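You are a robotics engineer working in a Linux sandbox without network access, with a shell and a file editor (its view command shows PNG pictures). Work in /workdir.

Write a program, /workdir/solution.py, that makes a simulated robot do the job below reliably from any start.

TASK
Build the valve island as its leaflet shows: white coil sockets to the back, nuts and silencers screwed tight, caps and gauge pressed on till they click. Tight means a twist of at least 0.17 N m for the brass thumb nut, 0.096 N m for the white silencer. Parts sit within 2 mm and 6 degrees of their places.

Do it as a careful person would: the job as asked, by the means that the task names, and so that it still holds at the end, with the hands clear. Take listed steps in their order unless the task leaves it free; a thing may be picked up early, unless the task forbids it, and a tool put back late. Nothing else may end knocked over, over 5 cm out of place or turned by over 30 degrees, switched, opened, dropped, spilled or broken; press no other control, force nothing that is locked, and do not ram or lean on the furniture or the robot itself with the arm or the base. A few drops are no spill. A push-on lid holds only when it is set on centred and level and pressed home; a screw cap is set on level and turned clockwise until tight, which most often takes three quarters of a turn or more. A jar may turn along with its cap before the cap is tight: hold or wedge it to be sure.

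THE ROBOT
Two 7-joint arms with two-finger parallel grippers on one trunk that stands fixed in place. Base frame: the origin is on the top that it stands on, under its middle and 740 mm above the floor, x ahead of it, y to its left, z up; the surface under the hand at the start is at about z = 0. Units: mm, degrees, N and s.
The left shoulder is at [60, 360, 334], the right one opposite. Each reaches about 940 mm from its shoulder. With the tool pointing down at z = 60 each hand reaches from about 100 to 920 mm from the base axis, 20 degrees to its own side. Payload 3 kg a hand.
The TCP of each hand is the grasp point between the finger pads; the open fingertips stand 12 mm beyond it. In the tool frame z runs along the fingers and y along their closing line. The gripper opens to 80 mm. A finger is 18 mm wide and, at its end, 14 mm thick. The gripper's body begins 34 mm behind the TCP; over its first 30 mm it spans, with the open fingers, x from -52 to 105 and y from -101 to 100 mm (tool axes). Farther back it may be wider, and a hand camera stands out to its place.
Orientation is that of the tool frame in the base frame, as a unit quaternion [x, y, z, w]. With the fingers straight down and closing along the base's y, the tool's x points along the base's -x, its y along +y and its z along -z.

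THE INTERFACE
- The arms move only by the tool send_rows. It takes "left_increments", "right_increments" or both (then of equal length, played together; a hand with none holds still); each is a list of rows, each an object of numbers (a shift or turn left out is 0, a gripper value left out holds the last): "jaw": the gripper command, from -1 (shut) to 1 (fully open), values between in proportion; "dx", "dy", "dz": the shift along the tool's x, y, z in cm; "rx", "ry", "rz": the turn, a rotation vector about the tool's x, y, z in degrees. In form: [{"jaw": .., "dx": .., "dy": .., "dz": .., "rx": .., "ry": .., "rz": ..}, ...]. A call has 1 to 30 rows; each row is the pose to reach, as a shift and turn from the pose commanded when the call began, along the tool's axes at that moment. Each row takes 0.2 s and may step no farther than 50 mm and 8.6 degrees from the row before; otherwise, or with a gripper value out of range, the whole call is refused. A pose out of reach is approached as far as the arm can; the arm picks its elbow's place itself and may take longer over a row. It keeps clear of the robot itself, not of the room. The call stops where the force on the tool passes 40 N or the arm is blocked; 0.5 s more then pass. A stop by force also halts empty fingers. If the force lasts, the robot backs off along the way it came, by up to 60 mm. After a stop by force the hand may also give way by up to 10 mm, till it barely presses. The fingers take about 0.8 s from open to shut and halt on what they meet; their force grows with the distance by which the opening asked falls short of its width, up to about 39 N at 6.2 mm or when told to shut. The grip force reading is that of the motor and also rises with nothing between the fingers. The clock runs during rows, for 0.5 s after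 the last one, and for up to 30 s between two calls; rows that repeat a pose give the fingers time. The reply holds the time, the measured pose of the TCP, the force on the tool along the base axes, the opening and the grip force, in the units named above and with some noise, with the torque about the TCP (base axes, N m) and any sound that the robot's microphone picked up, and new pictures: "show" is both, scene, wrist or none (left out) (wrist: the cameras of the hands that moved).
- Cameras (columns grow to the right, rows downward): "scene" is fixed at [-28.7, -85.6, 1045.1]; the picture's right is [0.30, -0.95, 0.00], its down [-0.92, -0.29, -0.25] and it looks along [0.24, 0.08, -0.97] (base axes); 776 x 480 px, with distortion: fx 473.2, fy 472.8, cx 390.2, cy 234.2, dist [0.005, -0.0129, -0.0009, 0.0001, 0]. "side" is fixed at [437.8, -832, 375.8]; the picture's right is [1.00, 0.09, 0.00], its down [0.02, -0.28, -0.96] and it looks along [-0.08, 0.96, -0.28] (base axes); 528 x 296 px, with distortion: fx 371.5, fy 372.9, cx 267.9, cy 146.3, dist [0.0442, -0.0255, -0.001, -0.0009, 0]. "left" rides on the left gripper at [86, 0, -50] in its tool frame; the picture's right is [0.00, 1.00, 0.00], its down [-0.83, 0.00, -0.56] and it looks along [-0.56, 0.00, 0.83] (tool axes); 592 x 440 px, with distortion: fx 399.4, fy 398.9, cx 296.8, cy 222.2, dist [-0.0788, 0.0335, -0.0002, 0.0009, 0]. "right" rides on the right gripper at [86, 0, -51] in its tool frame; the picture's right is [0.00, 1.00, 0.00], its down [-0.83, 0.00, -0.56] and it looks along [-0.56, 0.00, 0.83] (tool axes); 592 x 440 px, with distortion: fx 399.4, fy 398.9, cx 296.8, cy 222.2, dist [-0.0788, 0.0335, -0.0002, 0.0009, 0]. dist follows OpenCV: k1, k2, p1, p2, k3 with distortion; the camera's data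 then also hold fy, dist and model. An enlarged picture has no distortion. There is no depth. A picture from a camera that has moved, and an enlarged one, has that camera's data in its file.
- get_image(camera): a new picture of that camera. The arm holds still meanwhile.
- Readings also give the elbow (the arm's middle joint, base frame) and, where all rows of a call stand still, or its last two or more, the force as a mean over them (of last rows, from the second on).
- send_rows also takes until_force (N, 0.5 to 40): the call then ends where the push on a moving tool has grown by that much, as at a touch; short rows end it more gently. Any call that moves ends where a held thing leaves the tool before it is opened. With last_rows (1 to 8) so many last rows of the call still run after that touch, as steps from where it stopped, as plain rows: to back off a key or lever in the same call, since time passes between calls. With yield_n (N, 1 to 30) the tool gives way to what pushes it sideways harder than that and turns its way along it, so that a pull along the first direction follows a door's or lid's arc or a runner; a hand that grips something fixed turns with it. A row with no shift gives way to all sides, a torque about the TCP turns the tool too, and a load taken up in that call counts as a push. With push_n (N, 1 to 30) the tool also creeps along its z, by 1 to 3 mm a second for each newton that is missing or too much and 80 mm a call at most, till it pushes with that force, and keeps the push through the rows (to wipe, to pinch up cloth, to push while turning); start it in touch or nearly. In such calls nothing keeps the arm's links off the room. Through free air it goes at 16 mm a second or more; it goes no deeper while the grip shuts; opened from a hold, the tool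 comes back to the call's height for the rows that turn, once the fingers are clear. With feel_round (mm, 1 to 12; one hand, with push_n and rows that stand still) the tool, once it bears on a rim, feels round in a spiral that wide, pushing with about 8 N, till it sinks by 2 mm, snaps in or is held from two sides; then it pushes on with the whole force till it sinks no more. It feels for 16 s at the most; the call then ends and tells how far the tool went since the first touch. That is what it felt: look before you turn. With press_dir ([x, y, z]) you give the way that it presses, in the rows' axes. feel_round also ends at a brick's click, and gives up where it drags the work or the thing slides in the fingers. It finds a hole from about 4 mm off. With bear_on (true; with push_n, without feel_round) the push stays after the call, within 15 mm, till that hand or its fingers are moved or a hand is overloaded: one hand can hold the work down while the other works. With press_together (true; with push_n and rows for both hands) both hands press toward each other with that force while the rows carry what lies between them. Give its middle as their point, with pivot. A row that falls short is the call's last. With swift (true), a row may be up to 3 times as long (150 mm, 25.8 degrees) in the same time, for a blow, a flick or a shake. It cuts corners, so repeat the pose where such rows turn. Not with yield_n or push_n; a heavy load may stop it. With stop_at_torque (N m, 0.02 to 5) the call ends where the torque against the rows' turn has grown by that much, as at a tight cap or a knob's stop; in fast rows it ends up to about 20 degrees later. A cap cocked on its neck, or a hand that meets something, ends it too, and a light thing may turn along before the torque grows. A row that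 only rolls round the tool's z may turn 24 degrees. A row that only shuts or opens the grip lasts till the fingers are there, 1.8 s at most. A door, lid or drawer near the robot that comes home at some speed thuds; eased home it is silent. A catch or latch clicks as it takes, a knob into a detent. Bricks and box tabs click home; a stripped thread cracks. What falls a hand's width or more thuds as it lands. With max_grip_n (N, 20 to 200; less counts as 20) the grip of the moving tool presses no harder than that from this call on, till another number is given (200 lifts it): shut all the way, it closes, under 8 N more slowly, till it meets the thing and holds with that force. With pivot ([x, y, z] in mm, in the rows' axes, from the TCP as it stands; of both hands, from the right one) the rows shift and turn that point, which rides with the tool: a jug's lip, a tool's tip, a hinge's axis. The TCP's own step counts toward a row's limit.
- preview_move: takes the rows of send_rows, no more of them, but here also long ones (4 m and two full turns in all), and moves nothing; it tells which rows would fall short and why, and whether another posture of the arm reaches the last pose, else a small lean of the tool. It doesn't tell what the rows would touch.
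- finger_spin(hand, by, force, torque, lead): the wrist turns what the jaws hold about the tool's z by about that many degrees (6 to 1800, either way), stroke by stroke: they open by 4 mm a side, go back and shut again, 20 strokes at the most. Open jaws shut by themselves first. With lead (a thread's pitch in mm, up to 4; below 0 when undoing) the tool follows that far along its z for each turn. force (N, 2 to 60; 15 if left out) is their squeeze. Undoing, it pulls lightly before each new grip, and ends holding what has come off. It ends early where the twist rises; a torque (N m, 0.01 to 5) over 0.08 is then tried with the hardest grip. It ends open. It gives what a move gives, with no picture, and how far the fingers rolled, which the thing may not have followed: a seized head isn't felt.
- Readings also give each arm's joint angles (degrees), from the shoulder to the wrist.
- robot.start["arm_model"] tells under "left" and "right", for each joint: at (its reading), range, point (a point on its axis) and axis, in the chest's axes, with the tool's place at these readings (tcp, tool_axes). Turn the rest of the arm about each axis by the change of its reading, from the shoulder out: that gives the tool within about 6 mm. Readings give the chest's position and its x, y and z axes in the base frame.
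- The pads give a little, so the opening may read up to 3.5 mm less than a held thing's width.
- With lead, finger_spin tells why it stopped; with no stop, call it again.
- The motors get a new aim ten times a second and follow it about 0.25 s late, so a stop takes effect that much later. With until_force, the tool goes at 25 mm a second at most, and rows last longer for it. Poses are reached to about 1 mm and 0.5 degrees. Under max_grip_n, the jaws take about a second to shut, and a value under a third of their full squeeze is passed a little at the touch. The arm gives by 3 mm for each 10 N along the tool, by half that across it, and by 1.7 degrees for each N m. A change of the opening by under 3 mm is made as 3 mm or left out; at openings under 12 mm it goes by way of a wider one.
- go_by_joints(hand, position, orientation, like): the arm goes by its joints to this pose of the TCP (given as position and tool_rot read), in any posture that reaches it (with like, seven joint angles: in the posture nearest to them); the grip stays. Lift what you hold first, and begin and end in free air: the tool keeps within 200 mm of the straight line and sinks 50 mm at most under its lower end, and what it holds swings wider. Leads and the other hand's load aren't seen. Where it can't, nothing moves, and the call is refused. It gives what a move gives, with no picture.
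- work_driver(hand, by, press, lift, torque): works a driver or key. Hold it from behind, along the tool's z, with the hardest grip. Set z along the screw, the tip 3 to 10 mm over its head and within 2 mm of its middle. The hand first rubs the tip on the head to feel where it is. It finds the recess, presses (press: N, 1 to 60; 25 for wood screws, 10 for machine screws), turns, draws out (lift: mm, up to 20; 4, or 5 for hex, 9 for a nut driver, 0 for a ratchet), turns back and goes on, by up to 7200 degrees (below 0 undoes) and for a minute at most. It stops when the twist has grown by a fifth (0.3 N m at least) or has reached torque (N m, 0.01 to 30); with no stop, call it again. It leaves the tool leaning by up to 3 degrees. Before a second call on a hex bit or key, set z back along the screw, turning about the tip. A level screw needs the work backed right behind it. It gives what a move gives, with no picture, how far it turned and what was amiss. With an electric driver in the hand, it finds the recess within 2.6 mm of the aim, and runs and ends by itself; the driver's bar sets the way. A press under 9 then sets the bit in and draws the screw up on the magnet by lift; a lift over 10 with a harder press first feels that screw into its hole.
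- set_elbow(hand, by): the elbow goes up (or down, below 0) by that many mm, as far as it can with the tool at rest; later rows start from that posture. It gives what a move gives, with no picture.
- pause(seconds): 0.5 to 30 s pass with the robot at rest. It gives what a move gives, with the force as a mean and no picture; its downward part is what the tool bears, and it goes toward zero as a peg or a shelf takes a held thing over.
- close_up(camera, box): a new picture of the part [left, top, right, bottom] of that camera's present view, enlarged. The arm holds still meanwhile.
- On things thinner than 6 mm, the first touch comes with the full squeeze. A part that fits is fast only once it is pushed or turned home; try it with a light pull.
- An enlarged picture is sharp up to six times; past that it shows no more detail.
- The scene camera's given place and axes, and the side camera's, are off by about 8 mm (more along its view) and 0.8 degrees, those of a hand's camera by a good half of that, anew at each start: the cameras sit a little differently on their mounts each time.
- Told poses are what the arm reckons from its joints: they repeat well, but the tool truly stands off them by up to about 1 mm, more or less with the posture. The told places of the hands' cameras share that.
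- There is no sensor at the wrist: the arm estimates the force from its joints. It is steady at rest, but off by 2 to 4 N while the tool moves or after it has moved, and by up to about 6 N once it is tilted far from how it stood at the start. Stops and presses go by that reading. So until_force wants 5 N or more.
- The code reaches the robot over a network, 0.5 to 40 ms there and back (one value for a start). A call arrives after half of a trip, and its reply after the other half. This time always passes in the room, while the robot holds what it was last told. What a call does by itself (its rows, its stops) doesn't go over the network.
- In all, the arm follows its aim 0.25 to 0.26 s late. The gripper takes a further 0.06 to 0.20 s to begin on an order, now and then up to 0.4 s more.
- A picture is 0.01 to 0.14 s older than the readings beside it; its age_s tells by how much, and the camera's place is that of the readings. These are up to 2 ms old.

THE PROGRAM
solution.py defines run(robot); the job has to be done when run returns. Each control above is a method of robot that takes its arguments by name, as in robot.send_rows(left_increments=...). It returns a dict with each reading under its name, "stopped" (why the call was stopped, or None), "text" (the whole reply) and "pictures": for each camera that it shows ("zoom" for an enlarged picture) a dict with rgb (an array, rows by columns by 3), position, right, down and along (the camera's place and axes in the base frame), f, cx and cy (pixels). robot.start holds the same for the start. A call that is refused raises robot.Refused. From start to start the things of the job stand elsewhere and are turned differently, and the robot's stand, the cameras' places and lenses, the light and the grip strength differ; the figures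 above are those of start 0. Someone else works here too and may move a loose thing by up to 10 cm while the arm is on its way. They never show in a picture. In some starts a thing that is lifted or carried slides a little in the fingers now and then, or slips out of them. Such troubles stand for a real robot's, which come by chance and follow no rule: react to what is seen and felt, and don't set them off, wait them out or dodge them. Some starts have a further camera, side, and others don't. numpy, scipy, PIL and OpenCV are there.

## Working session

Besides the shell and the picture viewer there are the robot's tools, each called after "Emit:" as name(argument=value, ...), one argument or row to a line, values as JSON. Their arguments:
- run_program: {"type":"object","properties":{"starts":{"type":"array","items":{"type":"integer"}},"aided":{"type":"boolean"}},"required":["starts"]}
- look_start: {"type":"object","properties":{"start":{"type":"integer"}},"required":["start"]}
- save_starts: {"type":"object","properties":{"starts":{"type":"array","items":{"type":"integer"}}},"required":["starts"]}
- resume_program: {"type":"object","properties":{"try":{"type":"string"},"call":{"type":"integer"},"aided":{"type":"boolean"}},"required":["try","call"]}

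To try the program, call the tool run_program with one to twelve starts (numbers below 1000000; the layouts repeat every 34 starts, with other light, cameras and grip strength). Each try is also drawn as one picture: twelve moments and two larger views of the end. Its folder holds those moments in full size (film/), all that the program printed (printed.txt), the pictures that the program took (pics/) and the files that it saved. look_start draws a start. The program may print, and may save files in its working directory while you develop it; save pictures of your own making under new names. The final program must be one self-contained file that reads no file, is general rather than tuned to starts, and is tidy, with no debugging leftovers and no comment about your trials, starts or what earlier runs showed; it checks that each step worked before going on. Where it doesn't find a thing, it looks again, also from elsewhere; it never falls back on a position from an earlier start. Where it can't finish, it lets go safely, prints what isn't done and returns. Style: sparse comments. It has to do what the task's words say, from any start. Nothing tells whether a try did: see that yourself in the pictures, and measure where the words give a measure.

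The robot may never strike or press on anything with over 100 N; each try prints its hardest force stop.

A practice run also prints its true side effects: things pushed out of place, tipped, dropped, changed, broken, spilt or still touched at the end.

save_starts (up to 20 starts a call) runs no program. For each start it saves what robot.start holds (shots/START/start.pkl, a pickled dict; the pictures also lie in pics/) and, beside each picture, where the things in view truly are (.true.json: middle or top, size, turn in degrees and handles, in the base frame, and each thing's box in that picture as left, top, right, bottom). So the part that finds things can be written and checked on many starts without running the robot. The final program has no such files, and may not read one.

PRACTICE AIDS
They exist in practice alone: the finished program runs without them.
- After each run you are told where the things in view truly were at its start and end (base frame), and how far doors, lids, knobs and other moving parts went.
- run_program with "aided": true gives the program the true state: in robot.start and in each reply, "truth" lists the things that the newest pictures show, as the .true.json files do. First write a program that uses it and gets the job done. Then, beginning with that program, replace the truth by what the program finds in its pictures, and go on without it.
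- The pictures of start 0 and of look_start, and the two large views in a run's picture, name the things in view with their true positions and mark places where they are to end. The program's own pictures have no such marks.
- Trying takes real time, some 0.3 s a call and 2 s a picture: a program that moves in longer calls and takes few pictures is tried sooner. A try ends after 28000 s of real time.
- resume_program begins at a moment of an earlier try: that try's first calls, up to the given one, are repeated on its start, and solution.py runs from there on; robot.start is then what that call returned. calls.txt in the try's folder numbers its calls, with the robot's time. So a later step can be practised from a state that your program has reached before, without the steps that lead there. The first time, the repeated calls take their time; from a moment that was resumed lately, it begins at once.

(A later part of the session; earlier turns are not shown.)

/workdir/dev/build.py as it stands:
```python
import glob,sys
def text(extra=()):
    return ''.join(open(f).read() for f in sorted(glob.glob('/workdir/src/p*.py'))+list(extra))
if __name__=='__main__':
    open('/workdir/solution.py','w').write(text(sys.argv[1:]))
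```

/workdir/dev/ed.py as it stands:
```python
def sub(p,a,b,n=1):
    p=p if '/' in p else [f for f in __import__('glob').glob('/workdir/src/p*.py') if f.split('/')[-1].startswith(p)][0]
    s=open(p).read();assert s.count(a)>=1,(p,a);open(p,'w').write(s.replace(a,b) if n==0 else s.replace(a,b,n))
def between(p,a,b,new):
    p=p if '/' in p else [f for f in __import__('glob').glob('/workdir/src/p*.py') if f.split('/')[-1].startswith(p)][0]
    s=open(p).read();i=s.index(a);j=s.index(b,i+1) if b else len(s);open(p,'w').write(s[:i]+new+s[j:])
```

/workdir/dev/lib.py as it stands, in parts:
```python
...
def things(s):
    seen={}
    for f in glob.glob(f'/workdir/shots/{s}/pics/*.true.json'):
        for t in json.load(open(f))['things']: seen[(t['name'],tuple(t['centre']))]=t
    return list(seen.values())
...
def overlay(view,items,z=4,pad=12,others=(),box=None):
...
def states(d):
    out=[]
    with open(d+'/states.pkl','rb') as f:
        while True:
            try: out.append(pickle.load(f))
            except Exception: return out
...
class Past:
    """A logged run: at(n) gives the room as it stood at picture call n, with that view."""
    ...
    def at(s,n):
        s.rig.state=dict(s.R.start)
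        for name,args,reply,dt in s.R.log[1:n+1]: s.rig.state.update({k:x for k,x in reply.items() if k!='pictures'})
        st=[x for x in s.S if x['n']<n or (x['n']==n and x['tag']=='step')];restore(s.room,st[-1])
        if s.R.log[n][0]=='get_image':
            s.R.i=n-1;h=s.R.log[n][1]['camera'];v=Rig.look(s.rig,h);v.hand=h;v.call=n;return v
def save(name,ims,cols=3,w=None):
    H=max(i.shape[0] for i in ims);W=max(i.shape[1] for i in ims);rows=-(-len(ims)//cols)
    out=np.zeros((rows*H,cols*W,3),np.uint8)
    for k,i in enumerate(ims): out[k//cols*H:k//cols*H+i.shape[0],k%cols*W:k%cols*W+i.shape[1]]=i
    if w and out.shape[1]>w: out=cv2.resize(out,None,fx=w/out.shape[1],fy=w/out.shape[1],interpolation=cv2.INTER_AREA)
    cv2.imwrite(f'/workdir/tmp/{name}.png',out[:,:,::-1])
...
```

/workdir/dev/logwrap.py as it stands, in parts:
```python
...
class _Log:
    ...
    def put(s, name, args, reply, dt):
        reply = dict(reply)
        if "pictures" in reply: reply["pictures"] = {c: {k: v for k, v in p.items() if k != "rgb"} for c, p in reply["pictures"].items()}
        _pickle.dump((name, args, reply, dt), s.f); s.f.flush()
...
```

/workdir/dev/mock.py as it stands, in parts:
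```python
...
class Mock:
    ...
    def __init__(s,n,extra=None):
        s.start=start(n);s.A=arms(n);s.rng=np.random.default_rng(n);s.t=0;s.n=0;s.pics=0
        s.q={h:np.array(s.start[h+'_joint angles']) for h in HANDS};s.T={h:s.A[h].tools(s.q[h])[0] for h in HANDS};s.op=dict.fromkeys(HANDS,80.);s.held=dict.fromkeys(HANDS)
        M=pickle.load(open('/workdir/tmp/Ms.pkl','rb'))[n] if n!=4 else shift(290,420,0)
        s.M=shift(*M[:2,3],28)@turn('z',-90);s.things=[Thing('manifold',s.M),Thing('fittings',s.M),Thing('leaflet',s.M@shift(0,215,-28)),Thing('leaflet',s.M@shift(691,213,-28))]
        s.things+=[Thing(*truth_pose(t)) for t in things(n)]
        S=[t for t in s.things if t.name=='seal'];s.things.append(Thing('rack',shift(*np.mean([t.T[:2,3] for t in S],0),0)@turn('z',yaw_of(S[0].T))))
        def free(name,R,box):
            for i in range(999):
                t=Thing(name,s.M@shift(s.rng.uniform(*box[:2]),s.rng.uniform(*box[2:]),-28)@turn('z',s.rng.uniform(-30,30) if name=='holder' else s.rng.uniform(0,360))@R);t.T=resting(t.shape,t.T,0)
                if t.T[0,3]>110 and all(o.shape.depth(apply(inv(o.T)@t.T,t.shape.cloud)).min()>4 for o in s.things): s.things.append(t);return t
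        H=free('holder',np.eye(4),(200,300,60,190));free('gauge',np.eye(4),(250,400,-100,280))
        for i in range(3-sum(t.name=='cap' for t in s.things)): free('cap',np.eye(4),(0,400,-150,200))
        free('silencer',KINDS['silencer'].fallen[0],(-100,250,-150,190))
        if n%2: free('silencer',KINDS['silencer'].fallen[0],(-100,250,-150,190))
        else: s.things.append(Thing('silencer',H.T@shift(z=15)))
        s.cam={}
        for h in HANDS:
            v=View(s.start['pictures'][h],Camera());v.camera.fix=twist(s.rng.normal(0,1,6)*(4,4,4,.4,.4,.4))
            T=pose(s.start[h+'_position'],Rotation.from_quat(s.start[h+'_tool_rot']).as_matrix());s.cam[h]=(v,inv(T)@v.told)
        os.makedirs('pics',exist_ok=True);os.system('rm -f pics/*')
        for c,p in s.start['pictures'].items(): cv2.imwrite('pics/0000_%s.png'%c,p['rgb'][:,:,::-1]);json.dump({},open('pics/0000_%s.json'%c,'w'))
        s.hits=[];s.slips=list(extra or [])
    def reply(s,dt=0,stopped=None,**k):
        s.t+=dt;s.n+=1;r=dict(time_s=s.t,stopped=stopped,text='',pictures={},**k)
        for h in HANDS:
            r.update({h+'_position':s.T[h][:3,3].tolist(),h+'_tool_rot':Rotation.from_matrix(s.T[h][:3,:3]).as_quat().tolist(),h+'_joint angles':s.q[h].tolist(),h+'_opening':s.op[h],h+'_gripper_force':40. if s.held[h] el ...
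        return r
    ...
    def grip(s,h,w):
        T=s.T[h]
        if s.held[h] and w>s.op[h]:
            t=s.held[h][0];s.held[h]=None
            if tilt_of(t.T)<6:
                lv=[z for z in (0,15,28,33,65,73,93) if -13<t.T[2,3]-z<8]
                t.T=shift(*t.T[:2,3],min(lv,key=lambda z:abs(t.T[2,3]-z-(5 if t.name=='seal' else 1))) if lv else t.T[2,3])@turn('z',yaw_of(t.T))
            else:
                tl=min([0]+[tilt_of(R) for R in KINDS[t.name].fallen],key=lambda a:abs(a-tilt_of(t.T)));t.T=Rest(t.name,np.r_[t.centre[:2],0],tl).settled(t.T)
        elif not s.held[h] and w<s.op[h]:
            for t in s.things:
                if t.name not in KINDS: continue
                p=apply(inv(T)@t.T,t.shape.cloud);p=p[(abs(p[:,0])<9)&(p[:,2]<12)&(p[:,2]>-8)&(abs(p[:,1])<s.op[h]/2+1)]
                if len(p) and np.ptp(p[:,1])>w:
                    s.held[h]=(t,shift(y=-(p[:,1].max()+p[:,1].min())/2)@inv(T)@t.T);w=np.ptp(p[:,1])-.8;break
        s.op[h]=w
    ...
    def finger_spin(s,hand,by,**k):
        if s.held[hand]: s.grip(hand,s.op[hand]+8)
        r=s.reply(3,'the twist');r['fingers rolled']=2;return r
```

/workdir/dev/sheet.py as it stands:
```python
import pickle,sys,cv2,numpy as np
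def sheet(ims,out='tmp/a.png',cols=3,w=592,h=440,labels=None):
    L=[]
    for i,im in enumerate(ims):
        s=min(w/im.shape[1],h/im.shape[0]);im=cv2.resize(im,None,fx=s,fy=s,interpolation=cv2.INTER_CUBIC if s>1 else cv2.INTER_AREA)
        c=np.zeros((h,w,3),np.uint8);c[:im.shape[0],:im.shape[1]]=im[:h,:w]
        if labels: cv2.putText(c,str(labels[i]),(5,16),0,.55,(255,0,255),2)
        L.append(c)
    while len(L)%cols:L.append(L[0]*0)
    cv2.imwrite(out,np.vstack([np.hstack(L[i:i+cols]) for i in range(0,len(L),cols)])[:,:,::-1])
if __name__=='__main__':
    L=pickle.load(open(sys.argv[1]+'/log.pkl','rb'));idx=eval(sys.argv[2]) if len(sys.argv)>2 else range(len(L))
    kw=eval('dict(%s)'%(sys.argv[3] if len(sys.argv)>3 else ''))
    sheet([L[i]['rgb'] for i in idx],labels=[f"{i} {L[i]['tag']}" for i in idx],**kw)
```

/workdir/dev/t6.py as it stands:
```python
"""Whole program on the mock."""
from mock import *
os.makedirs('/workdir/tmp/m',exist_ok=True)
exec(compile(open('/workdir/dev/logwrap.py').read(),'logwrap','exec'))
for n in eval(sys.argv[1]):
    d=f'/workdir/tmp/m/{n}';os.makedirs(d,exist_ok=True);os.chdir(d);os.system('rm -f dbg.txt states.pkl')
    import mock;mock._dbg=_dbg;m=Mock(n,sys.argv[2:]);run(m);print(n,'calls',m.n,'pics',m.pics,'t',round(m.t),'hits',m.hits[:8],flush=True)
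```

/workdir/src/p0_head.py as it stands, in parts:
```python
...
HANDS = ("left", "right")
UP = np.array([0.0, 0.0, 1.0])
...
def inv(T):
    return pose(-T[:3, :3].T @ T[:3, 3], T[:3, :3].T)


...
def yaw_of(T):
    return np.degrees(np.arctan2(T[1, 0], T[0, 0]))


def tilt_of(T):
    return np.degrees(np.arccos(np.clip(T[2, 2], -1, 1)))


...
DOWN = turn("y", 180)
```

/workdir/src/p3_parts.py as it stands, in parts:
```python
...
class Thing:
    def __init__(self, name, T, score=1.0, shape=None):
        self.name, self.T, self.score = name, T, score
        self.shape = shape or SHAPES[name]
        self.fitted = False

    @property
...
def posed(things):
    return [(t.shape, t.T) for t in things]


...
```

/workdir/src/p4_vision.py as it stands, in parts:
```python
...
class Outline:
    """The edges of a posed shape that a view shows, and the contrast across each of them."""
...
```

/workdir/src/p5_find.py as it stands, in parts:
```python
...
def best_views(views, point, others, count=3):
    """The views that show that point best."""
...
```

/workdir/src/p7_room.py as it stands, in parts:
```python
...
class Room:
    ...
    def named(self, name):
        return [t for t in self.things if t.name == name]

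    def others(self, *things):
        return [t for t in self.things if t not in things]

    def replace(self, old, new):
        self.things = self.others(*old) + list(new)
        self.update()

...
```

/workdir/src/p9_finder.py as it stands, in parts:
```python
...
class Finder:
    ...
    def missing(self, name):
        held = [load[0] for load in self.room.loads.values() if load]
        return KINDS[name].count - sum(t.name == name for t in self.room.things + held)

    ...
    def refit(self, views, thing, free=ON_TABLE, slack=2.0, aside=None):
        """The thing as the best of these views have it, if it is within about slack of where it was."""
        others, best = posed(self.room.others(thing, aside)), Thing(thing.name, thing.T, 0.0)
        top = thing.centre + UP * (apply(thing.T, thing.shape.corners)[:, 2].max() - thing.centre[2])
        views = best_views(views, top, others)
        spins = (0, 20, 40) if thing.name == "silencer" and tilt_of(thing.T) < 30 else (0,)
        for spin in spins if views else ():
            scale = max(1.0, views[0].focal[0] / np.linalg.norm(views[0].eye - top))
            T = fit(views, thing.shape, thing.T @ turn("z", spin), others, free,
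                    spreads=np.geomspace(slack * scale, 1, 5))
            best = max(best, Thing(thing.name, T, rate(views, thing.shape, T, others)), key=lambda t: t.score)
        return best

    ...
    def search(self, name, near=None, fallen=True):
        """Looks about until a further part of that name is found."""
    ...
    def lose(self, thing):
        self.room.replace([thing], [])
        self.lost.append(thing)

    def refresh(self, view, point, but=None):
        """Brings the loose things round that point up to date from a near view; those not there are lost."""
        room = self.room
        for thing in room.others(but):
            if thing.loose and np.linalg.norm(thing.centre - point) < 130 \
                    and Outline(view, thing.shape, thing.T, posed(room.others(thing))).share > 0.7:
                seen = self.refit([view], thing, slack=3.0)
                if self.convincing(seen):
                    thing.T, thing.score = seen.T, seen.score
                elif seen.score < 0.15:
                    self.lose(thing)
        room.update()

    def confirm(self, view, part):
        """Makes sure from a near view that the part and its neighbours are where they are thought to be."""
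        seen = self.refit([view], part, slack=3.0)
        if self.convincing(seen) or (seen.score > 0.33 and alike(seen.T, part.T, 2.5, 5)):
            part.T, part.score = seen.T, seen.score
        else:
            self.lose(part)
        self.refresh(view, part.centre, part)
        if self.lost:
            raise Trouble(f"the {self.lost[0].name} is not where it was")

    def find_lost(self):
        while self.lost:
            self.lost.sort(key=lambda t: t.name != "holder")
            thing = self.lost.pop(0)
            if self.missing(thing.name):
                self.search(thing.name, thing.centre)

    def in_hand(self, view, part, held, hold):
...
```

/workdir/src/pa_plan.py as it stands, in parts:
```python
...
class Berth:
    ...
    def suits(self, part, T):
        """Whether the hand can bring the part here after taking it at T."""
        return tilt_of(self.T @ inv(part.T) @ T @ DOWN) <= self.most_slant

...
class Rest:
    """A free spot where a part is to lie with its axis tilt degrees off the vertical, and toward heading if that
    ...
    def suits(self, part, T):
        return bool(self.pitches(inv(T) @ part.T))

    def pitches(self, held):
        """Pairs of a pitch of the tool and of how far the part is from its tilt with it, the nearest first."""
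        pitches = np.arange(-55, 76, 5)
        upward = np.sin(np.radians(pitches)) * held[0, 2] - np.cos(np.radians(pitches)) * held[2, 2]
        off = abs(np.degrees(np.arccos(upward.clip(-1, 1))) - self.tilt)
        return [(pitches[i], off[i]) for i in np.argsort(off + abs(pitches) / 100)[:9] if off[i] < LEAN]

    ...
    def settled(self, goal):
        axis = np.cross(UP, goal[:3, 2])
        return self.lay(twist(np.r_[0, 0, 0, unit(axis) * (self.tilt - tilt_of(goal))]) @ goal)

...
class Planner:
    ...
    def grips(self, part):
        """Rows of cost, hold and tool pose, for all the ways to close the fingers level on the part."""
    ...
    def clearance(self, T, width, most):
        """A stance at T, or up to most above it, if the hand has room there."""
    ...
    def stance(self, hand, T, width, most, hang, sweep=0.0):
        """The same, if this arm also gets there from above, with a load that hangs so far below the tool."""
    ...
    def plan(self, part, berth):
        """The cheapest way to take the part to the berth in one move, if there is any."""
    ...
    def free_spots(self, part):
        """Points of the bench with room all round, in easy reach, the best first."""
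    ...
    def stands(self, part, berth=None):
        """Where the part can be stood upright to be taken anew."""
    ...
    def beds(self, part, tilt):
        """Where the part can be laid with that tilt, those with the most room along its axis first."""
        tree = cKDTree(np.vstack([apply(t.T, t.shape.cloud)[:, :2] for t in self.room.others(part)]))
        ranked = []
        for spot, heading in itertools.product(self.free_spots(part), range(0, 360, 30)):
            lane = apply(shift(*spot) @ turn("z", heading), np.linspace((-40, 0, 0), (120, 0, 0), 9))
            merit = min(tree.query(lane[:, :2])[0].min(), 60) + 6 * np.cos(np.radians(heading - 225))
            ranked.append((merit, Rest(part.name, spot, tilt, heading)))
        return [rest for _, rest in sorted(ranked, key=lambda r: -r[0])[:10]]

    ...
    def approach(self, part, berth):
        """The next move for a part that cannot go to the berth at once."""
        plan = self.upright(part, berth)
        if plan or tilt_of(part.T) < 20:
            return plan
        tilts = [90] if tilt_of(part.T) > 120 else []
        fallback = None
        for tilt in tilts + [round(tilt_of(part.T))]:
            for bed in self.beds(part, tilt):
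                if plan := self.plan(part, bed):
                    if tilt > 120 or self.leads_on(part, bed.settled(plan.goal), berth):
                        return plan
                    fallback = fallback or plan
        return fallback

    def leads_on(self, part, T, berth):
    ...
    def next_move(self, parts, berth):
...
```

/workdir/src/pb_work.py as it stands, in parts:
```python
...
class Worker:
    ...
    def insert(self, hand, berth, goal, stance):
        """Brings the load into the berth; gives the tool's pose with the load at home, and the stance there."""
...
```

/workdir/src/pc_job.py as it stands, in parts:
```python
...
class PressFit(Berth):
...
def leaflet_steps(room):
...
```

```bash
cd /workdir/dev; cat > t20.py <<'E'
from lib import *
ims=[]
for run,n,names in (('../tmp/m/1',440,['holder']),('../tmp/m/27',393,['coil','silencer'])):
    P=Past(run);v=P.at(n);room=P.room
    items=[(t.shape,t.T) for t in room.things if t.name in names]
    ims.append(overlay(v,items,1,box=(0,0,v.width,v.height),others=posed([t for t in room.things if t.name not in names])))
    for t in room.things:
        if t.name in names and t.loose:
            o=Outline(v,t.shape,t.T,posed(room.others(t)));top=t.centre
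            print(t.name,t.centre,o.share,o.count,P.F.refit([v],t,slack=3.).score,len(best_views([v],t.centre+UP*8,posed(room.others(t)))))
save('a',ims,2)
E
timeout 200 python3 t20.py; grep -n "def best_views" -A14 ../src/p5_find.py
```

```text
holder [ 399.78 -271.53    7.58] 0.847926267281106 184 0.0 0
silencer [416.14  27.06   9.11] 0.6115702479338843 74 0.0 0
silencer [ 296.04 -185.05    9.11] 0.0 0 0.0 0
coil [411.54 -17.55  16.6 ] 0.84 126 0.0 1
59:def best_views(views, point, others, count=3):
60-    """The views that show that point best."""
61-    merits = []
62-    for view in views:
63-        off = view.eye - point
64-        if off[2] > 0.45 * np.linalg.norm(off) and view.inside(view.project(point), 4):
65-            near = point + np.array([[0, 0, 0], [12, 0, 0], [-12, 0, 0], [0, 12, 0], [0, -12, 0]])
66-            clear = (view.inside(view.project(near)) & ~view.hidden(near, others)).mean()
67-            merits.append((clear ** 2 * off[2] / (off @ off), view))
68-    return [view for merit, view in sorted(merits, key=lambda m: -m[0])[:count] if merit > 0]
69-
70-
71-def attitudes(name, fallen):
72-    """The orientations to try for a part."""
73-    kind = KINDS[name]
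```

View /workdir/tmp/a.png

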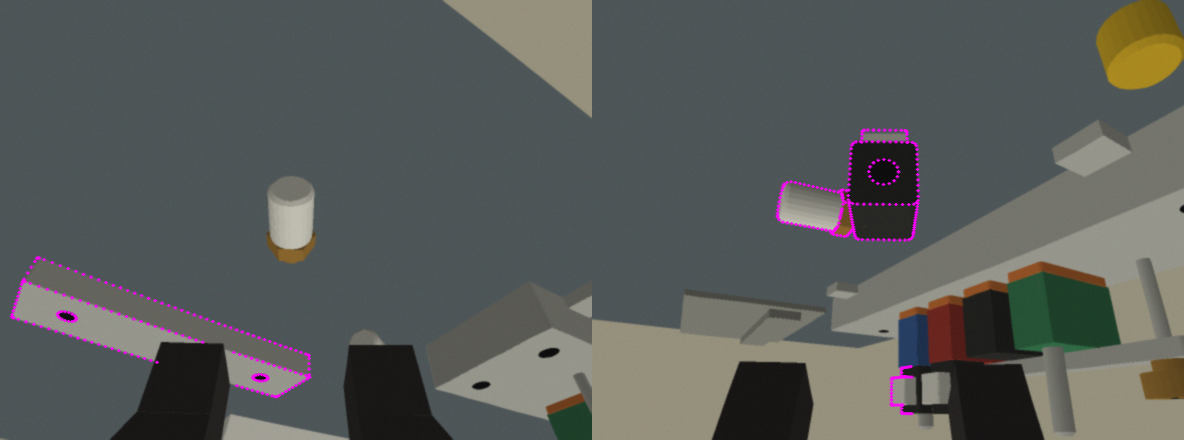

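```bash
cd /workdir; python3 - <<'E'
import sys;sys.path.insert(0,'dev')
from ed import *
sub('p9',"        views = best_views(views, top, others)\n","        views = best_views(views, top, others) if len(views) > 1 else views\n")
sub('p9',"""                elif seen.score < 0.15:
                    self.lose(thing)""","""                elif seen.score < 0.15 and not thing.steady:
                    self.lose(thing)""")
sub('p9',"""            part.T, part.score = seen.T, seen.score
        else:
            self.lose(part)
""","""            part.T, part.score = seen.T, seen.score
        elif part.steady:
            part.steady = False
        else:
            self.lose(part)
""")
sub('p9',"""            if self.missing(thing.name):
                self.search(thing.name, thing.centre)
""","""            if self.missing(thing.name) and (found := self.search(thing.name, thing.centre)):
                found.steady = np.linalg.norm(found.centre - thing.centre) < 3
""")
sub('p3',"        self.fitted = False\n","        self.fitted = self.steady = False\n")
E
cd dev; cat > t21.py <<'E'
from lib import *
P=Past('../tmp/m/27');P.at(423);room=P.room
pl=Planner(room);part=[t for t in room.named('coil') if t.loose and tilt_of(t.T)>50][0]
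print(part.T.round(2));print(pl.free_spots(part))
for rest in pl.stands(part):
    print('rest',rest.spot)
    for base,hold,T in pl.grips(part):
        if rest.suits(part,T):
            c=pl.clearance(T,hold[2],5.)
            r=[h for h in HANDS if pl.stance(h,T,hold[2],5.,20)]
            print(round(base),hold[2],round(yaw_of(T)),round(tilt_of(T@DOWN)),c is not None and c.lift,r,[pl.put(h,inv(pl.stance(h,T,hold[2],5.,20).T)@part.T,hold[2],rest)[0] for h in r],rest.pitches(inv(T)@part.T))
    break
E
timeout 200 python3 t21.py | cut -c1-220
```

```text
[[ -0.5   -0.    -0.87 232.12]
 [  0.87   0.    -0.5  307.  ]
 [  0.    -1.     0.    21.1 ]
 [  0.     0.     0.     1.  ]]
[array([440. , 120. ,   0.1]), array([220. , 300. ,   0.1]), array([440. , -40. ,   0.1]), array([220. , 400. ,   0.1]), array([ 200. , -320. ,    0.1]), array([ 200. , -220. ,    0.1])]
rest [440.  120.    0.1]
2 22 -150 0 0.0 ['left', 'right'] [inf, inf] [(np.int64(75), np.float64(14.999999999999405))]
4 22 -150 10 0.0 [] [] [(np.int64(75), np.float64(4.999999999998094)), (np.int64(70), np.float64(9.999999999999096)), (np.int64(65), np.float64(14.999999999999382))]
6 22 -150 20 0.0 [] [] [(np.int64(70), np.float64(0.0)), (np.int64(65), np.float64(4.999999999998386)), (np.int64(75), np.float64(4.999999999998386)), (np.int64(60), np.float64(9.99999999999917)), (np.int64(55), np.float
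6 22 30 20 0.0 [] [] [(np.int64(-55), np.float64(14.999999999999455))]
8 22 -150 30 0.0 [] [] [(np.int64(60), np.float64(0.0)), (np.int64(55), np.float64(4.999999999998167)), (np.int64(65), np.float64(4.9999999999982405)), (np.int64(50), np.float64(9.999999999999096)), (np.int64(70), np.flo
8 22 30 30 0.0 [] [] [(np.int64(-55), np.float64(4.9999999999982405)), (np.int64(-50), np.float64(9.999999999999135)), (np.int64(-45), np.float64(14.99999999999943))]
10 22 -150 40 False [] [] [(np.int64(50), np.float64(0.0)), (np.int64(45), np.float64(4.9999999999982405)), (np.int64(55), np.float64(4.9999999999982405)), (np.int64(40), np.float64(9.999999999999096)), (np.int64(60), np
10 22 30 40 0.0 [] [] [(np.int64(-50), np.float64(0.0)), (np.int64(-45), np.float64(4.9999999999982405)), (np.int64(-55), np.float64(4.999999999998094)), (np.int64(-40), np.float64(9.999999999999135)), (np.int64(-35), np
12 22 -150 50 False [] [] [(np.int64(40), np.float64(0.0)), (np.int64(35), np.float64(4.9999999999982405)), (np.int64(45), np.float64(4.9999999999982405)), (np.int64(30), np.float64(9.999999999999096)), (np.int64(50), np
12 22 30 50 0.0 [] [] [(np.int64(-40), np.float64(0.0)), (np.int64(-35), np.float64(4.9999999999982405)), (np.int64(-45), np.float64(4.9999999999982405)), (np.int64(-30), np.float64(9.999999999999096)), (np.int64(-50), n
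14 22 30 60 3.0 [] [] [(np.int64(-30), np.float64(0.0)), (np.int64(-25), np.float64(4.9999999999982405)), (np.int64(-35), np.float64(4.9999999999982405)), (np.int64(-20), np.float64(9.99999999999906)), (np.int64(-40), np
16 22 30 70 False [] [] [(np.int64(-20), np.float64(0.0)), (np.int64(-15), np.float64(4.9999999999982405)), (np.int64(-25), np.float64(4.9999999999982405)), (np.int64(-10), np.float64(9.999999999999096)), (np.int64(-30),
```

```bash
cd /workdir; python3 - <<'E'
import sys;sys.path.insert(0,'dev')
from ed import *
sub('pa',"""            merit = min(tree.query(lane[:, :2])[0].min(), 60) + 6 * np.cos(np.radians(heading - 225))
            ranked.append((merit, Rest(part.name, spot, tilt, heading)))
        return [rest for _, rest in sorted(ranked, key=lambda r: -r[0])[:10]]""","""            merit = min(tree.query(lane[:, :2])[0].min(), 50) + min(lane[-1, 0] - 300, 0) / 5
            ranked.append((merit + 6 * np.cos(np.radians(heading - 225)), Rest(part.name, spot, tilt, heading)))
        return [rest for _, rest in sorted(ranked, key=lambda r: -r[0])[:30]]""")
sub('pa',"""                    fallback = fallback or plan
""","""                    if fallback is None and np.linalg.norm(bed.spot - part.centre) > 60:
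                        fallback = plan
""")
E
cd dev; cat > t21.py <<'E'
from lib import *
P=Past('../tmp/m/27');P.at(423);room=P.room
pl=Planner(room);part=[t for t in room.named('coil') if t.loose and tilt_of(t.T)>50][0]
berth=[b for b in leaflet_steps(room) if b.name=='coil'][2]
t=time.time();p=pl.next_move([part],berth);print(time.time()-t,p.berth.spot,p.berth.tilt,p.berth.heading)
for bed in pl.beds(part,90):
    t=time.time();p=pl.plan(part,bed);t1=time.time()
    print(bed.spot,bed.heading,p is not None and pl.leads_on(part,bed.settled(p.goal),berth),round(t1-t,1),round(time.time()-t1,1))
E
timeout 400 python3 t21.py | cut -c1-220
```

```text
4.071180820465088 [ 200.  -220.     0.1] 90 300
[ 200.  -320.     0.1] 330 False 0.0 0.0
[ 200.  -320.     0.1] 300 False 0.0 0.0
[ 200.  -220.     0.1] 300 True 0.0 1.3
[220.  400.    0.1] 300 False 0.6 0.0
[220.  400.    0.1] 60 True 0.6 0.3
[220.  400.    0.1] 270 False 0.6 0.0
[ 200.  -320.     0.1] 0 False 0.4 0.0
[ 200.  -320.     0.1] 270 False 0.7 0.2
[ 200.  -220.     0.1] 270 False 1.0 0.3
[220.  300.    0.1] 90 False 0.2 0.0
[220.  400.    0.1] 90 False 0.6 0.0
[220.  300.    0.1] 240 False 0.2 0.0
[220.  400.    0.1] 240 False 0.5 0.3
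[220.  300.    0.1] 60 False 0.3 0.0
[ 200.  -320.     0.1] 90 False 0.5 0.0
[ 200.  -220.     0.1] 90 False 0.8 0.0
[ 200.  -320.     0.1] 240 False 0.7 0.1
[ 200.  -220.     0.1] 240 False 0.9 0.6
[220.  300.    0.1] 120 False 0.6 0.0
[220.  400.    0.1] 120 False 0.9 0.2
[ 200.  -320.     0.1] 60 False 0.5 0.0
[440.  -40.    0.1] 240 True 0.2 2.0
[220.  300.    0.1] 210 False 0.3 0.3
[220.  400.    0.1] 210 False 0.6 0.2
[ 200.  -220.     0.1] 0 False 0.7 0.0
[ 200.  -320.     0.1] 120 False 0.6 0.0
[ 200.  -220.     0.1] 120 True 0.9 1.4
[ 200.  -320.     0.1] 210 False 0.6 0.1
[220.  300.    0.1] 150 False 0.2 0.0
[220.  400.    0.1] 150 False 0.3 0.3
```

```bash
cd /workdir; python3 - <<'E'
import sys;sys.path.insert(0,'dev')
from ed import *
sub('pa',"min(lane[-1, 0] - 300, 0) / 5","min(lane[2:, 0].min() - 300, 0) / 5")
s=open('dev/mock.py').read()
s=s.replace("        r=s.reply(3,'the twist')","        t=min([t for t in s.things if t.name in('nut','silencer')],key=lambda t:np.linalg.norm(t.centre-s.T[hand][:3,3]));t.T[2,3]=28 if t.name=='silencer' else 73\n        r=s.reply(3,'the twist')")
s=s.replace("lv=[z for z in (0,15,28,33,65,73,93)","lv=[z for z in (0,15,18,28,33,65,73,93)")
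open('dev/mock.py','w').write(s)
E
cat > dev/exp2.py <<'E'

_fit, _seat, _skip = Worker.fit_part, PressFit.seat, []
def _fit_part(s, b):
    if _skip and b.name not in ("silencer", "gauge"): return True
    ok = _fit(s, b)
    if not ok: _skip.append(b.name); print("FAILED", b.name)
    return True
Worker.fit_part = _fit_part
PressFit.seat = lambda s, *a: _seat(s, *a) or s.name == "cap"
E
cd dev; (timeout 550 python3 -u t6.py "[1]" > ../tmp/m1.txt 2>&1 &) ; timeout 550 python3 -u t6.py "[3]" > ../tmp/m3.txt 2>&1; sleep 10; tail -n 8 ../tmp/m1.txt ../tmp/m3.txt | cut -c1-250
```

```text
==> ../tmp/m1.txt <==

==> ../tmp/m3.txt <==
No blue valve was found.
Not done: blue valve, red valve, green valve, bar, nut, nut, coil, coil, coil, cap, cap, cap, silencer, silencer, gauge
wall 94 cpu 93
3 calls 270 pics 62 t 350 hits [(137, 'rows', 'blue valve', 1), (138, 'rows', 'blue valve', 0), (139, 'rows', 'blue valve', 0), (157, 'rows', 'blue valve', 3), (158, 'rows', 'blue valve', 3)]
```

```bash
cd /workdir; cut -c1-170 tmp/m/3/dbg.txt | sed -n '1,200p' | grep -v "drift\|in_hand" | tail -45; cat src/p5_find.py | sed -n 55,239p
```

```text
55  search blue valve None
87  found None
87  search cap [ 172.73 -129.35    7.14]
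89   inspect [ 173. -129.   15.] None
121  found None
124 STEP seal t 149.01
124  plan right at [374. 264.  17.] tilt 0 slant 0 0 w 52 66 lift 0.0 3.0 cost 7.24 to manifold 
130   confirm [0.   0.14 0.27] 0.94
141   peck 4.0
144   verify [-0.23 -0.05  0.12 -0.21 -0.38 -0.2 ] 0.95
144 STEP seal t 176.64
145  plan right at [343. 305.  17.] tilt 0 slant 10 10 w 52 66 lift 0.0 5.0 cost 10.46 to manifold 
151   confirm [-0.19 -0.07  0.15] 0.95
162   peck 5.0
165   verify [-0.2  -0.05  0.15 -0.19 -0.39 -0.3 ] 0.94
165 STEP seal t 204.28
166  plan right at [311. 347.  17.] tilt 0 slant 10 10 w 52 66 lift 0.0 5.0 cost 12.28 to manifold 
172   confirm [-0.1  -0.01 -0.15] 0.96
183   peck 5.0
186   verify [-0.21 -0.06  0.25 -0.14 -0.91  0.02] 0.96
186 STEP seal t 231.61
187  plan right at [280. 388.  17.] tilt 0 slant 0 0 w 52 66 lift 0.0 3.0 cost 11.36 to manifold 
193   confirm [-0.04 -0.02 -0.29] 0.96
205   peck 4.0
208   verify [-0.2  -0.04 -0.02  0.05 -0.76  0.28] 0.93
208 STEP block t 260.55
209  plan right at [168. 153.  16.] tilt 0 slant 0 0 w 52 66 lift 0.0 0.0 cost 5.2 to manifold 
218   confirm [0.2  0.01 0.01] 0.95
228   peck -0.5
231   verify [-0.    0.01  0.2  -0.1   0.    0.02] 0.94
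231 STEP blue valve t 291.24
232  search blue valve
235   changes
252   inspect [357.  83.  63.] None
275   inspect [356.  46.  63.] None
279  found None
        view.cache[key] = np.c_[cols, rows], peak[rows, cols] * (2.0 if tone == "white" else 1.0)
    return view.cache[key]


def best_views(views, point, others, count=3):
    """The views that show that point best."""
    merits = []
    for view in views:
        off = view.eye - point
        if off[2] > 0.45 * np.linalg.norm(off) and view.inside(view.project(point), 4):
            near = point + np.array([[0, 0, 0], [12, 0, 0], [-12, 0, 0], [0, 12, 0], [0, -12, 0]])
            clear = (view.inside(view.project(near)) & ~view.hidden(near, others)).mean()
            merits.append((clear ** 2 * off[2] / (off @ off), view))
    return [view for merit, view in sorted(merits, key=lambda m: -m[0])[:count] if merit > 0]


def attitudes(name, fallen):
    """The orientations to try for a part."""
    kind = KINDS[name]
    rests = [np.eye(4)] + (kind.fallen if fallen else [])
    if name == "silencer" and not fallen:
        rests = kind.fallen[:1]
    out = []
    for rest in rests:
        standing = abs(rest[2, 2]) > 0.99
        span = kind.period if standing or name == "block" else 360
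        out += [turn("z", yaw) @ rest for yaw in range(0, span, 15)]
    return out


def match_patch(views, view, pixel, name, level, others, fallen):
    """The best pose for a part that lies on that level and shows some of itself at that pixel of the view."""
    shape, guesses = SHAPES[name], []
    reach = min(shape.radius, 26)
    slides = np.array([(x, y, 0) for x in np.arange(-26, 27, 2.0) for y in np.arange(-26, 27, 2.0)
                       if np.hypot(x, y) <= reach])
    for R in attitudes(name, fallen):
        T = resting(shape, R, level)
        middle = apply(T, shape.skin[shape.skin_tones > 0, 0].mean(0))
        T = shift(*(view.on_level(pixel, middle[2] + 5)[0] - middle)[:2]) @ T
        guesses.append(best_slide(view, shape, T, slides, 1.4))
    guesses.sort(key=lambda g: -g[0])
    best = None
    for merit, T in guesses[:6 if fallen else 4]:
        if merit < max(0.3, 0.8 * guesses[0][0]) or (best and best.score > SURE):
            break
        scale = max(1.0, view.focal[0] / np.linalg.norm(view.eye - T[:3, 3]))
        T = fit([view], shape, T, others, spreads=np.geomspace(2.5 * scale, 1.2, 4))
        if rate([view], shape, T, others) > 0.25:
            T = fit(views, shape, T, others, spreads=(2.5, 1.5, 1))
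            score = rate(views, shape, T, others)
            if best is None or score > best.score:
                best = Thing(name, T, score)
    return best


def overlap(a, b, by=3):
    """Whether two things would take up the same room."""
    apart = np.linalg.norm(a.centre - b.centre)
    if apart > a.shape.radius + b.shape.radius:
        return False
    return apart < 12 or b.shape.depth(apply(inv(b.T) @ a.T, a.shape.cloud)).min() < -by


def seeds_for(views, name, known, level, where):
    """Patches that may be a part of that name, as point, view and pixel; the likeliest first."""
    others, seeds, ranks = posed(known), [], []
    height = level + min(1.2 * SHAPES[name].middle[2], 25)
    for tone, size in KINDS[name].patches.items():
        mine, strengths = [], []
        for view in views:
            pixels, strength = patches(view, tone, size, height)
            if len(pixels):
                points = view.on_level(pixels, height)
                keep = view.inside(pixels, 5) & where(points) & (unit(view.eye - points)[:, 2] > 0.5)
                keep[keep] = ~view.hidden(points[keep], others)
                mine += [(p, view, px) for p, px in zip(points[keep], pixels[keep])]
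                strengths += list(strength[keep])
        # A true patch shows in every view of its place.
        points, votes, chances = np.array([s[0] for s in mine]), np.zeros(len(mine)), np.zeros(len(mine))
        for view in views if mine else ():
            shown = view.inside(view.project(points), 15) & (unit(view.eye - points)[:, 2] > 0.55)
            shown[shown] = ~view.hidden(points[shown], others)
            near = np.linalg.norm(points[:, None] - points, axis=2) < 16
            vote = (near * np.array([s[1] is view for s in mine]) * strengths).max(1)
            votes, chances = votes + vote, chances + (shown | (vote > 0))
        seeds += mine
        ranks += [vote / (chance + 0.3) * unit(s[1].eye - s[0])[2] for vote, chance, s in zip(votes, chances, mine)]
    return [seeds[i] for i in np.argsort(ranks)[::-1]]


def candidates(views, name, known, level, where, fallen=False, enough=1):
    """Places where a part of that name may lie on that level, the best first; where tests points."""
    others, found, tried = posed(known), [], []
    for point, view, pixel in seeds_for(views, name, known, level, where):
        sure = [t for t in found if t.score > SURE]
        if len(sure) >= enough or len(tried) >= 45:
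            break
        if any(t.shape.depth(apply(inv(t.T), point)) < 8 for t in sure) \
                or sum(np.linalg.norm(p - point) < 16 for p in tried) >= 2:
            continue
        tried.append(point)
        thing = match_patch(best_views(views, point, others), view, pixel, name, level, others, fallen)
        if thing and thing.score > 0.25 and not any(overlap(thing, t, 7 if fallen and t.loose else 3)
                                                    for t in known if t.name != "fittings"):
            found.append(thing)
    kept = []
    for thing in sorted(found, key=lambda t: -t.score):
        if not any(overlap(thing, t) for t in kept):
            kept.append(thing)
    return kept


def find_drilled(views, name, known, level, where):
    """A grey bar or block on that level, by the two dark holes farthest apart in its top."""
    shape, others, guesses = SHAPES[name], posed(known), []
    top, span = level + shape.corners[:, 2].max(), {"bar": 176.0, "holder": 120.6}[name]
    for view in views:
        light = view.colours.mean(2)
        size = int(14 * view.focal[0] / (view.eye[2] - top)) | 1
        dark = cv2.morphologyEx(light, cv2.MORPH_BLACKHAT, np.ones((size, size)))
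        dark = cv2.GaussianBlur(dark, (0, 0), size / 8)
        rows, cols = np.nonzero((dark == cv2.dilate(dark, np.ones((size, size)))) & (dark > 0.17))
        if len(rows) < 2:
            continue
        dots = view.on_level(np.c_[cols, rows], top)
        keep = where(dots) & (unit(view.eye - dots)[:, 2] > 0.5)
        keep[keep] = ~view.hidden(dots[keep], others)
        dots, depths = dots[keep], dark[rows, cols][keep]
        for i, j in zip(*np.nonzero(np.triu(abs(np.linalg.norm(dots[:, None] - dots, axis=2) - span) < 4))):
            way = dots[j] - dots[i]
            between = view.project(dots[i] + np.r_[0.1:0.35:6j, 0.65:0.9:6j][:, None] * way)
            if view.has_tone(between, TONES.index("white")).mean() > 0.7:
                T = shift(*(dots[i] + way / 2)[:2], level) @ turn("z", np.degrees(np.arctan2(way[1], way[0])))
                guesses.append((min(depths[i], depths[j]) - view.sample(light, between).std(), view, T))
    best = Thing(name, None, 0.0)
    for _, view, T in sorted(guesses, key=lambda g: -g[0])[:40]:
        T = fit([view], shape, T, others, spreads=(2, 1))
        if best.score < SURE and rate([view], shape, T, others) > 0.4:
            seeing = best_views(views, apply(T, shape.middle) + 12 * UP, others)
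            T = fit(seeing, shape, T, others, spreads=(3, 2, 1))
            best = max(best, Thing(name, T, rate(seeing, shape, T, others)), key=lambda t: t.score)
    return [best] if best.score > LIKELY else []


def find_leaflet(views, island, lefts):
    """A leaflet standing behind the island, with its left end somewhere in that range."""
    rim = np.array([(u, 5, 9) for u in np.linspace(-200, 200, 17)]
                   + [(u, 0.5 * r, 0.866 * r) for u in (-203, 203) for r in (30, 60, 90, 120)])
    mat = np.array([(u, -6, 0) for u in np.linspace(-200, 200, 17)]
                   + [(u, v, 0) for u in (-217, 217) for v in (0, 5, 10, 15)])
    guesses = np.array([island @ shift(u + 210, v, -DECK) @ turn("z", yaw) for u in np.arange(*lefts, 6.0)
                        for v in range(120, 280, 5) for yaw in (-6, -4, -2, 0, 2, 4, 6)])
    points = np.einsum("nij,pj->npi", guesses[:, :3, :3], np.vstack([rim, mat])) + guesses[:, None, :3, 3]
    total = np.zeros(len(guesses))
    for view in views:
        uv = view.project(points)
        light, seen = np.clip(view.sample(view.colours.mean(2), uv), 0, 0.6), view.inside(uv)
        total += ((light[:, :len(rim)] - light[:, len(rim):]) * seen[:, :len(rim)] * seen[:, len(rim):]).sum(1)
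    T = fit(views, SHAPES["leaflet"], guesses[np.argmax(total)], spreads=(3, 2, 1))
    return Thing("leaflet", T, total.max())


def find_strangers(views, island, known):
    """Whatever stands on the neighbour's mat, as round posts."""
    xs, ys = np.arange(424.0, 640.0, 2), np.arange(-100.0, 200.0, 2)
    frame = island @ shift(z=12 - DECK)
    points = apply(frame, np.stack([*np.meshgrid(xs, ys), np.zeros((len(ys), len(xs)))], -1))
    odd, seen = np.zeros(points.shape[:2]), np.zeros(points.shape[:2])
    for view in views:
        uv = view.project(points)
        valid = view.inside(uv) & (unit(view.eye - points)[..., 2] > 0.65)
        valid[valid] = ~view.hidden(points[valid], posed(known))
        if valid.sum() > 2000:
            colours = view.sample(view.colours, uv)
            off = colours - np.median(colours[valid], axis=0)
            differs = (np.linalg.norm(off @ CHROMA.T, axis=2) > 0.1) | (abs(off.mean(2) + 0.15) > 0.45)
            odd, seen = odd + valid * differs, seen + valid
    taken = cv2.morphologyEx((odd > 0.6 * seen).astype(np.uint8), cv2.MORPH_CLOSE, np.ones((5, 5)))
    depth, posts = 2 * cv2.distanceTransform(np.pad(taken, 1), cv2.DIST_L2, 5)[1:-1, 1:-1], []
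    while depth.max() > 11:
        _, radius, _, (col, row) = cv2.minMaxLoc(depth)
        posts.append(rod(2 * radius + 2, -DECK, 2, at=(xs[col], ys[row])))
        cv2.circle(depth, (col, row), int(radius / 2) + 2, 0, -1)
    return [Thing("strangers", island, shape=Shape(posts, (), 3.0))] if posts else []
```

```bash
cd /workdir/dev; cat ../tmp/m1.txt | cut -c1-250; python3 - <<'E'
from lib import *
Ms=pickle.load(open('/workdir/tmp/Ms.pkl','rb'))
print(Ms[3][:2,3]);print([(t['name'],np.round(t['centre'])) for t in things(3) if 'valve' in t['name'] or 'cap' in t['name']])
print(states('/workdir/tmp/m/3')[-1]['island'][:3,3])
E
```

```text
[312.9   41.07]
[('blue valve', array([353.,  66.,  35.])), ('red valve', array([406., -28.,  35.])), ('green valve', array([151., 284.,  35.])), ('yellow coil cap', array([344.,  -5.,   7.])), ('yellow coil cap', array([ 473., -201.,    7.]))]
[312.93  41.15  28.14]
```

View /workdir/shots/3/pics/000_scene.png

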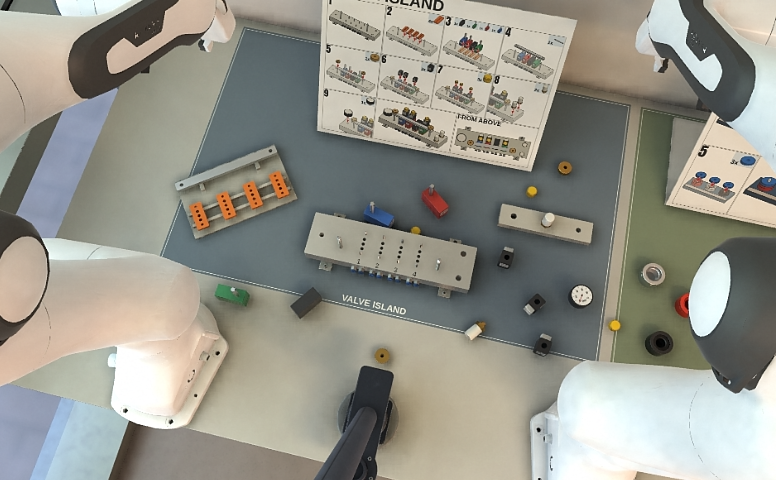

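```bash
cd /workdir; sed -i 's/s.M=shift(\*M\[:2,3\],28)/s.M=shift(290,M[1,3],28)/' dev/mock.py; sleep 45; cut -c1-250 tmp/m1.txt; cut -c1-170 tmp/m/1/dbg.txt | grep -v "drift\|in_hand\|confirm" | tail -22; pgrep -f t6.py
```

```text
silencer: the silencer is not home
wall 148 cpu 147
1 calls 490 pics 84 t 760 hits [(342, 'rows', 'coil', 0), (343, 'rows', 'coil', 0), (359, 'rows', 'coil', 0), (360, 'rows', 'coil', 0), (379, 'rows', 'coil', 0), (380, 'rows', 'coil', 0)]
418  plan left at [202.  14.   9.] tilt 90 slant 0 0 w 40 54 lift 0.0 0.0 cost 9.41 to (array([ 280., -260.,    0.]), 90, 90) 
435  plan left at [ 280. -260.    9.] tilt 90 slant 20 70 w 18 32 lift 3.0 0.0 cost 22.29 to manifold 
452   peck -0.5
455   TROUBLE the silencer is not home
456  plan left at [ 276. -105.   41.] tilt 1 slant 0 0 w 18 32 lift 1.0 1.0 cost 5.05 to manifold INPLACE
465    # finger_spin  [128.57 -22.66  30.12] op 25.2 2  the twist 
467    # finger_spin  [128.57 -22.66  30.12] op 25.2 2  the twist 
471   verify [-0.04 -0.03  0.32  0.02  0.23 -0.  ] 0.71
471 STEP silencer t 666.52
472  plan left at [ 352. -159.    9.] tilt 90 slant 40 50 w 18 32 lift 2.0 0.0 cost 23.05 to manifold 
488   peck -0.5
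491   verify [ 0.08 -0.04  1.04 -0.22  0.14 -0.  ] 0.85
492  plan left at [ 322. -105.   44.] tilt 0 slant 0 0 w 18 32 lift 0.0 0.0 cost 1.47 to manifold INPLACE
501    # finger_spin  [127.37  22.2   32.  ] op 25.2 2  the twist 
503    # finger_spin  [127.37  22.2   32.  ] op 25.2 2  the twist 
507   verify [ 0.2   0.07  0.59 -0.07 -0.14 -0.  ] 0.71
507 STEP gauge t 717.6
508  plan right at [ 485. -231.   18.] tilt 0 slant 10 10 w 40 54 lift 0.0 0.0 cost 6.09 to manifold 
527   peck -4.0
528    > send_rows {'heard': 'snap'}
528    # send_rows 22 [-128.86    0.44   18.97] op 39.19    snap
531   verify [-0.5   0.13 -1.76 -0.12  1.98 -0.  ] 0.78
```

```bash
cd /workdir; python3 dev/build.py dev/logwrap.py dev/exp2.py; python3 -c "import ast;ast.parse(open('solution.py').read())"; wc -l solution.py
```

```text
2508 solution.py
```

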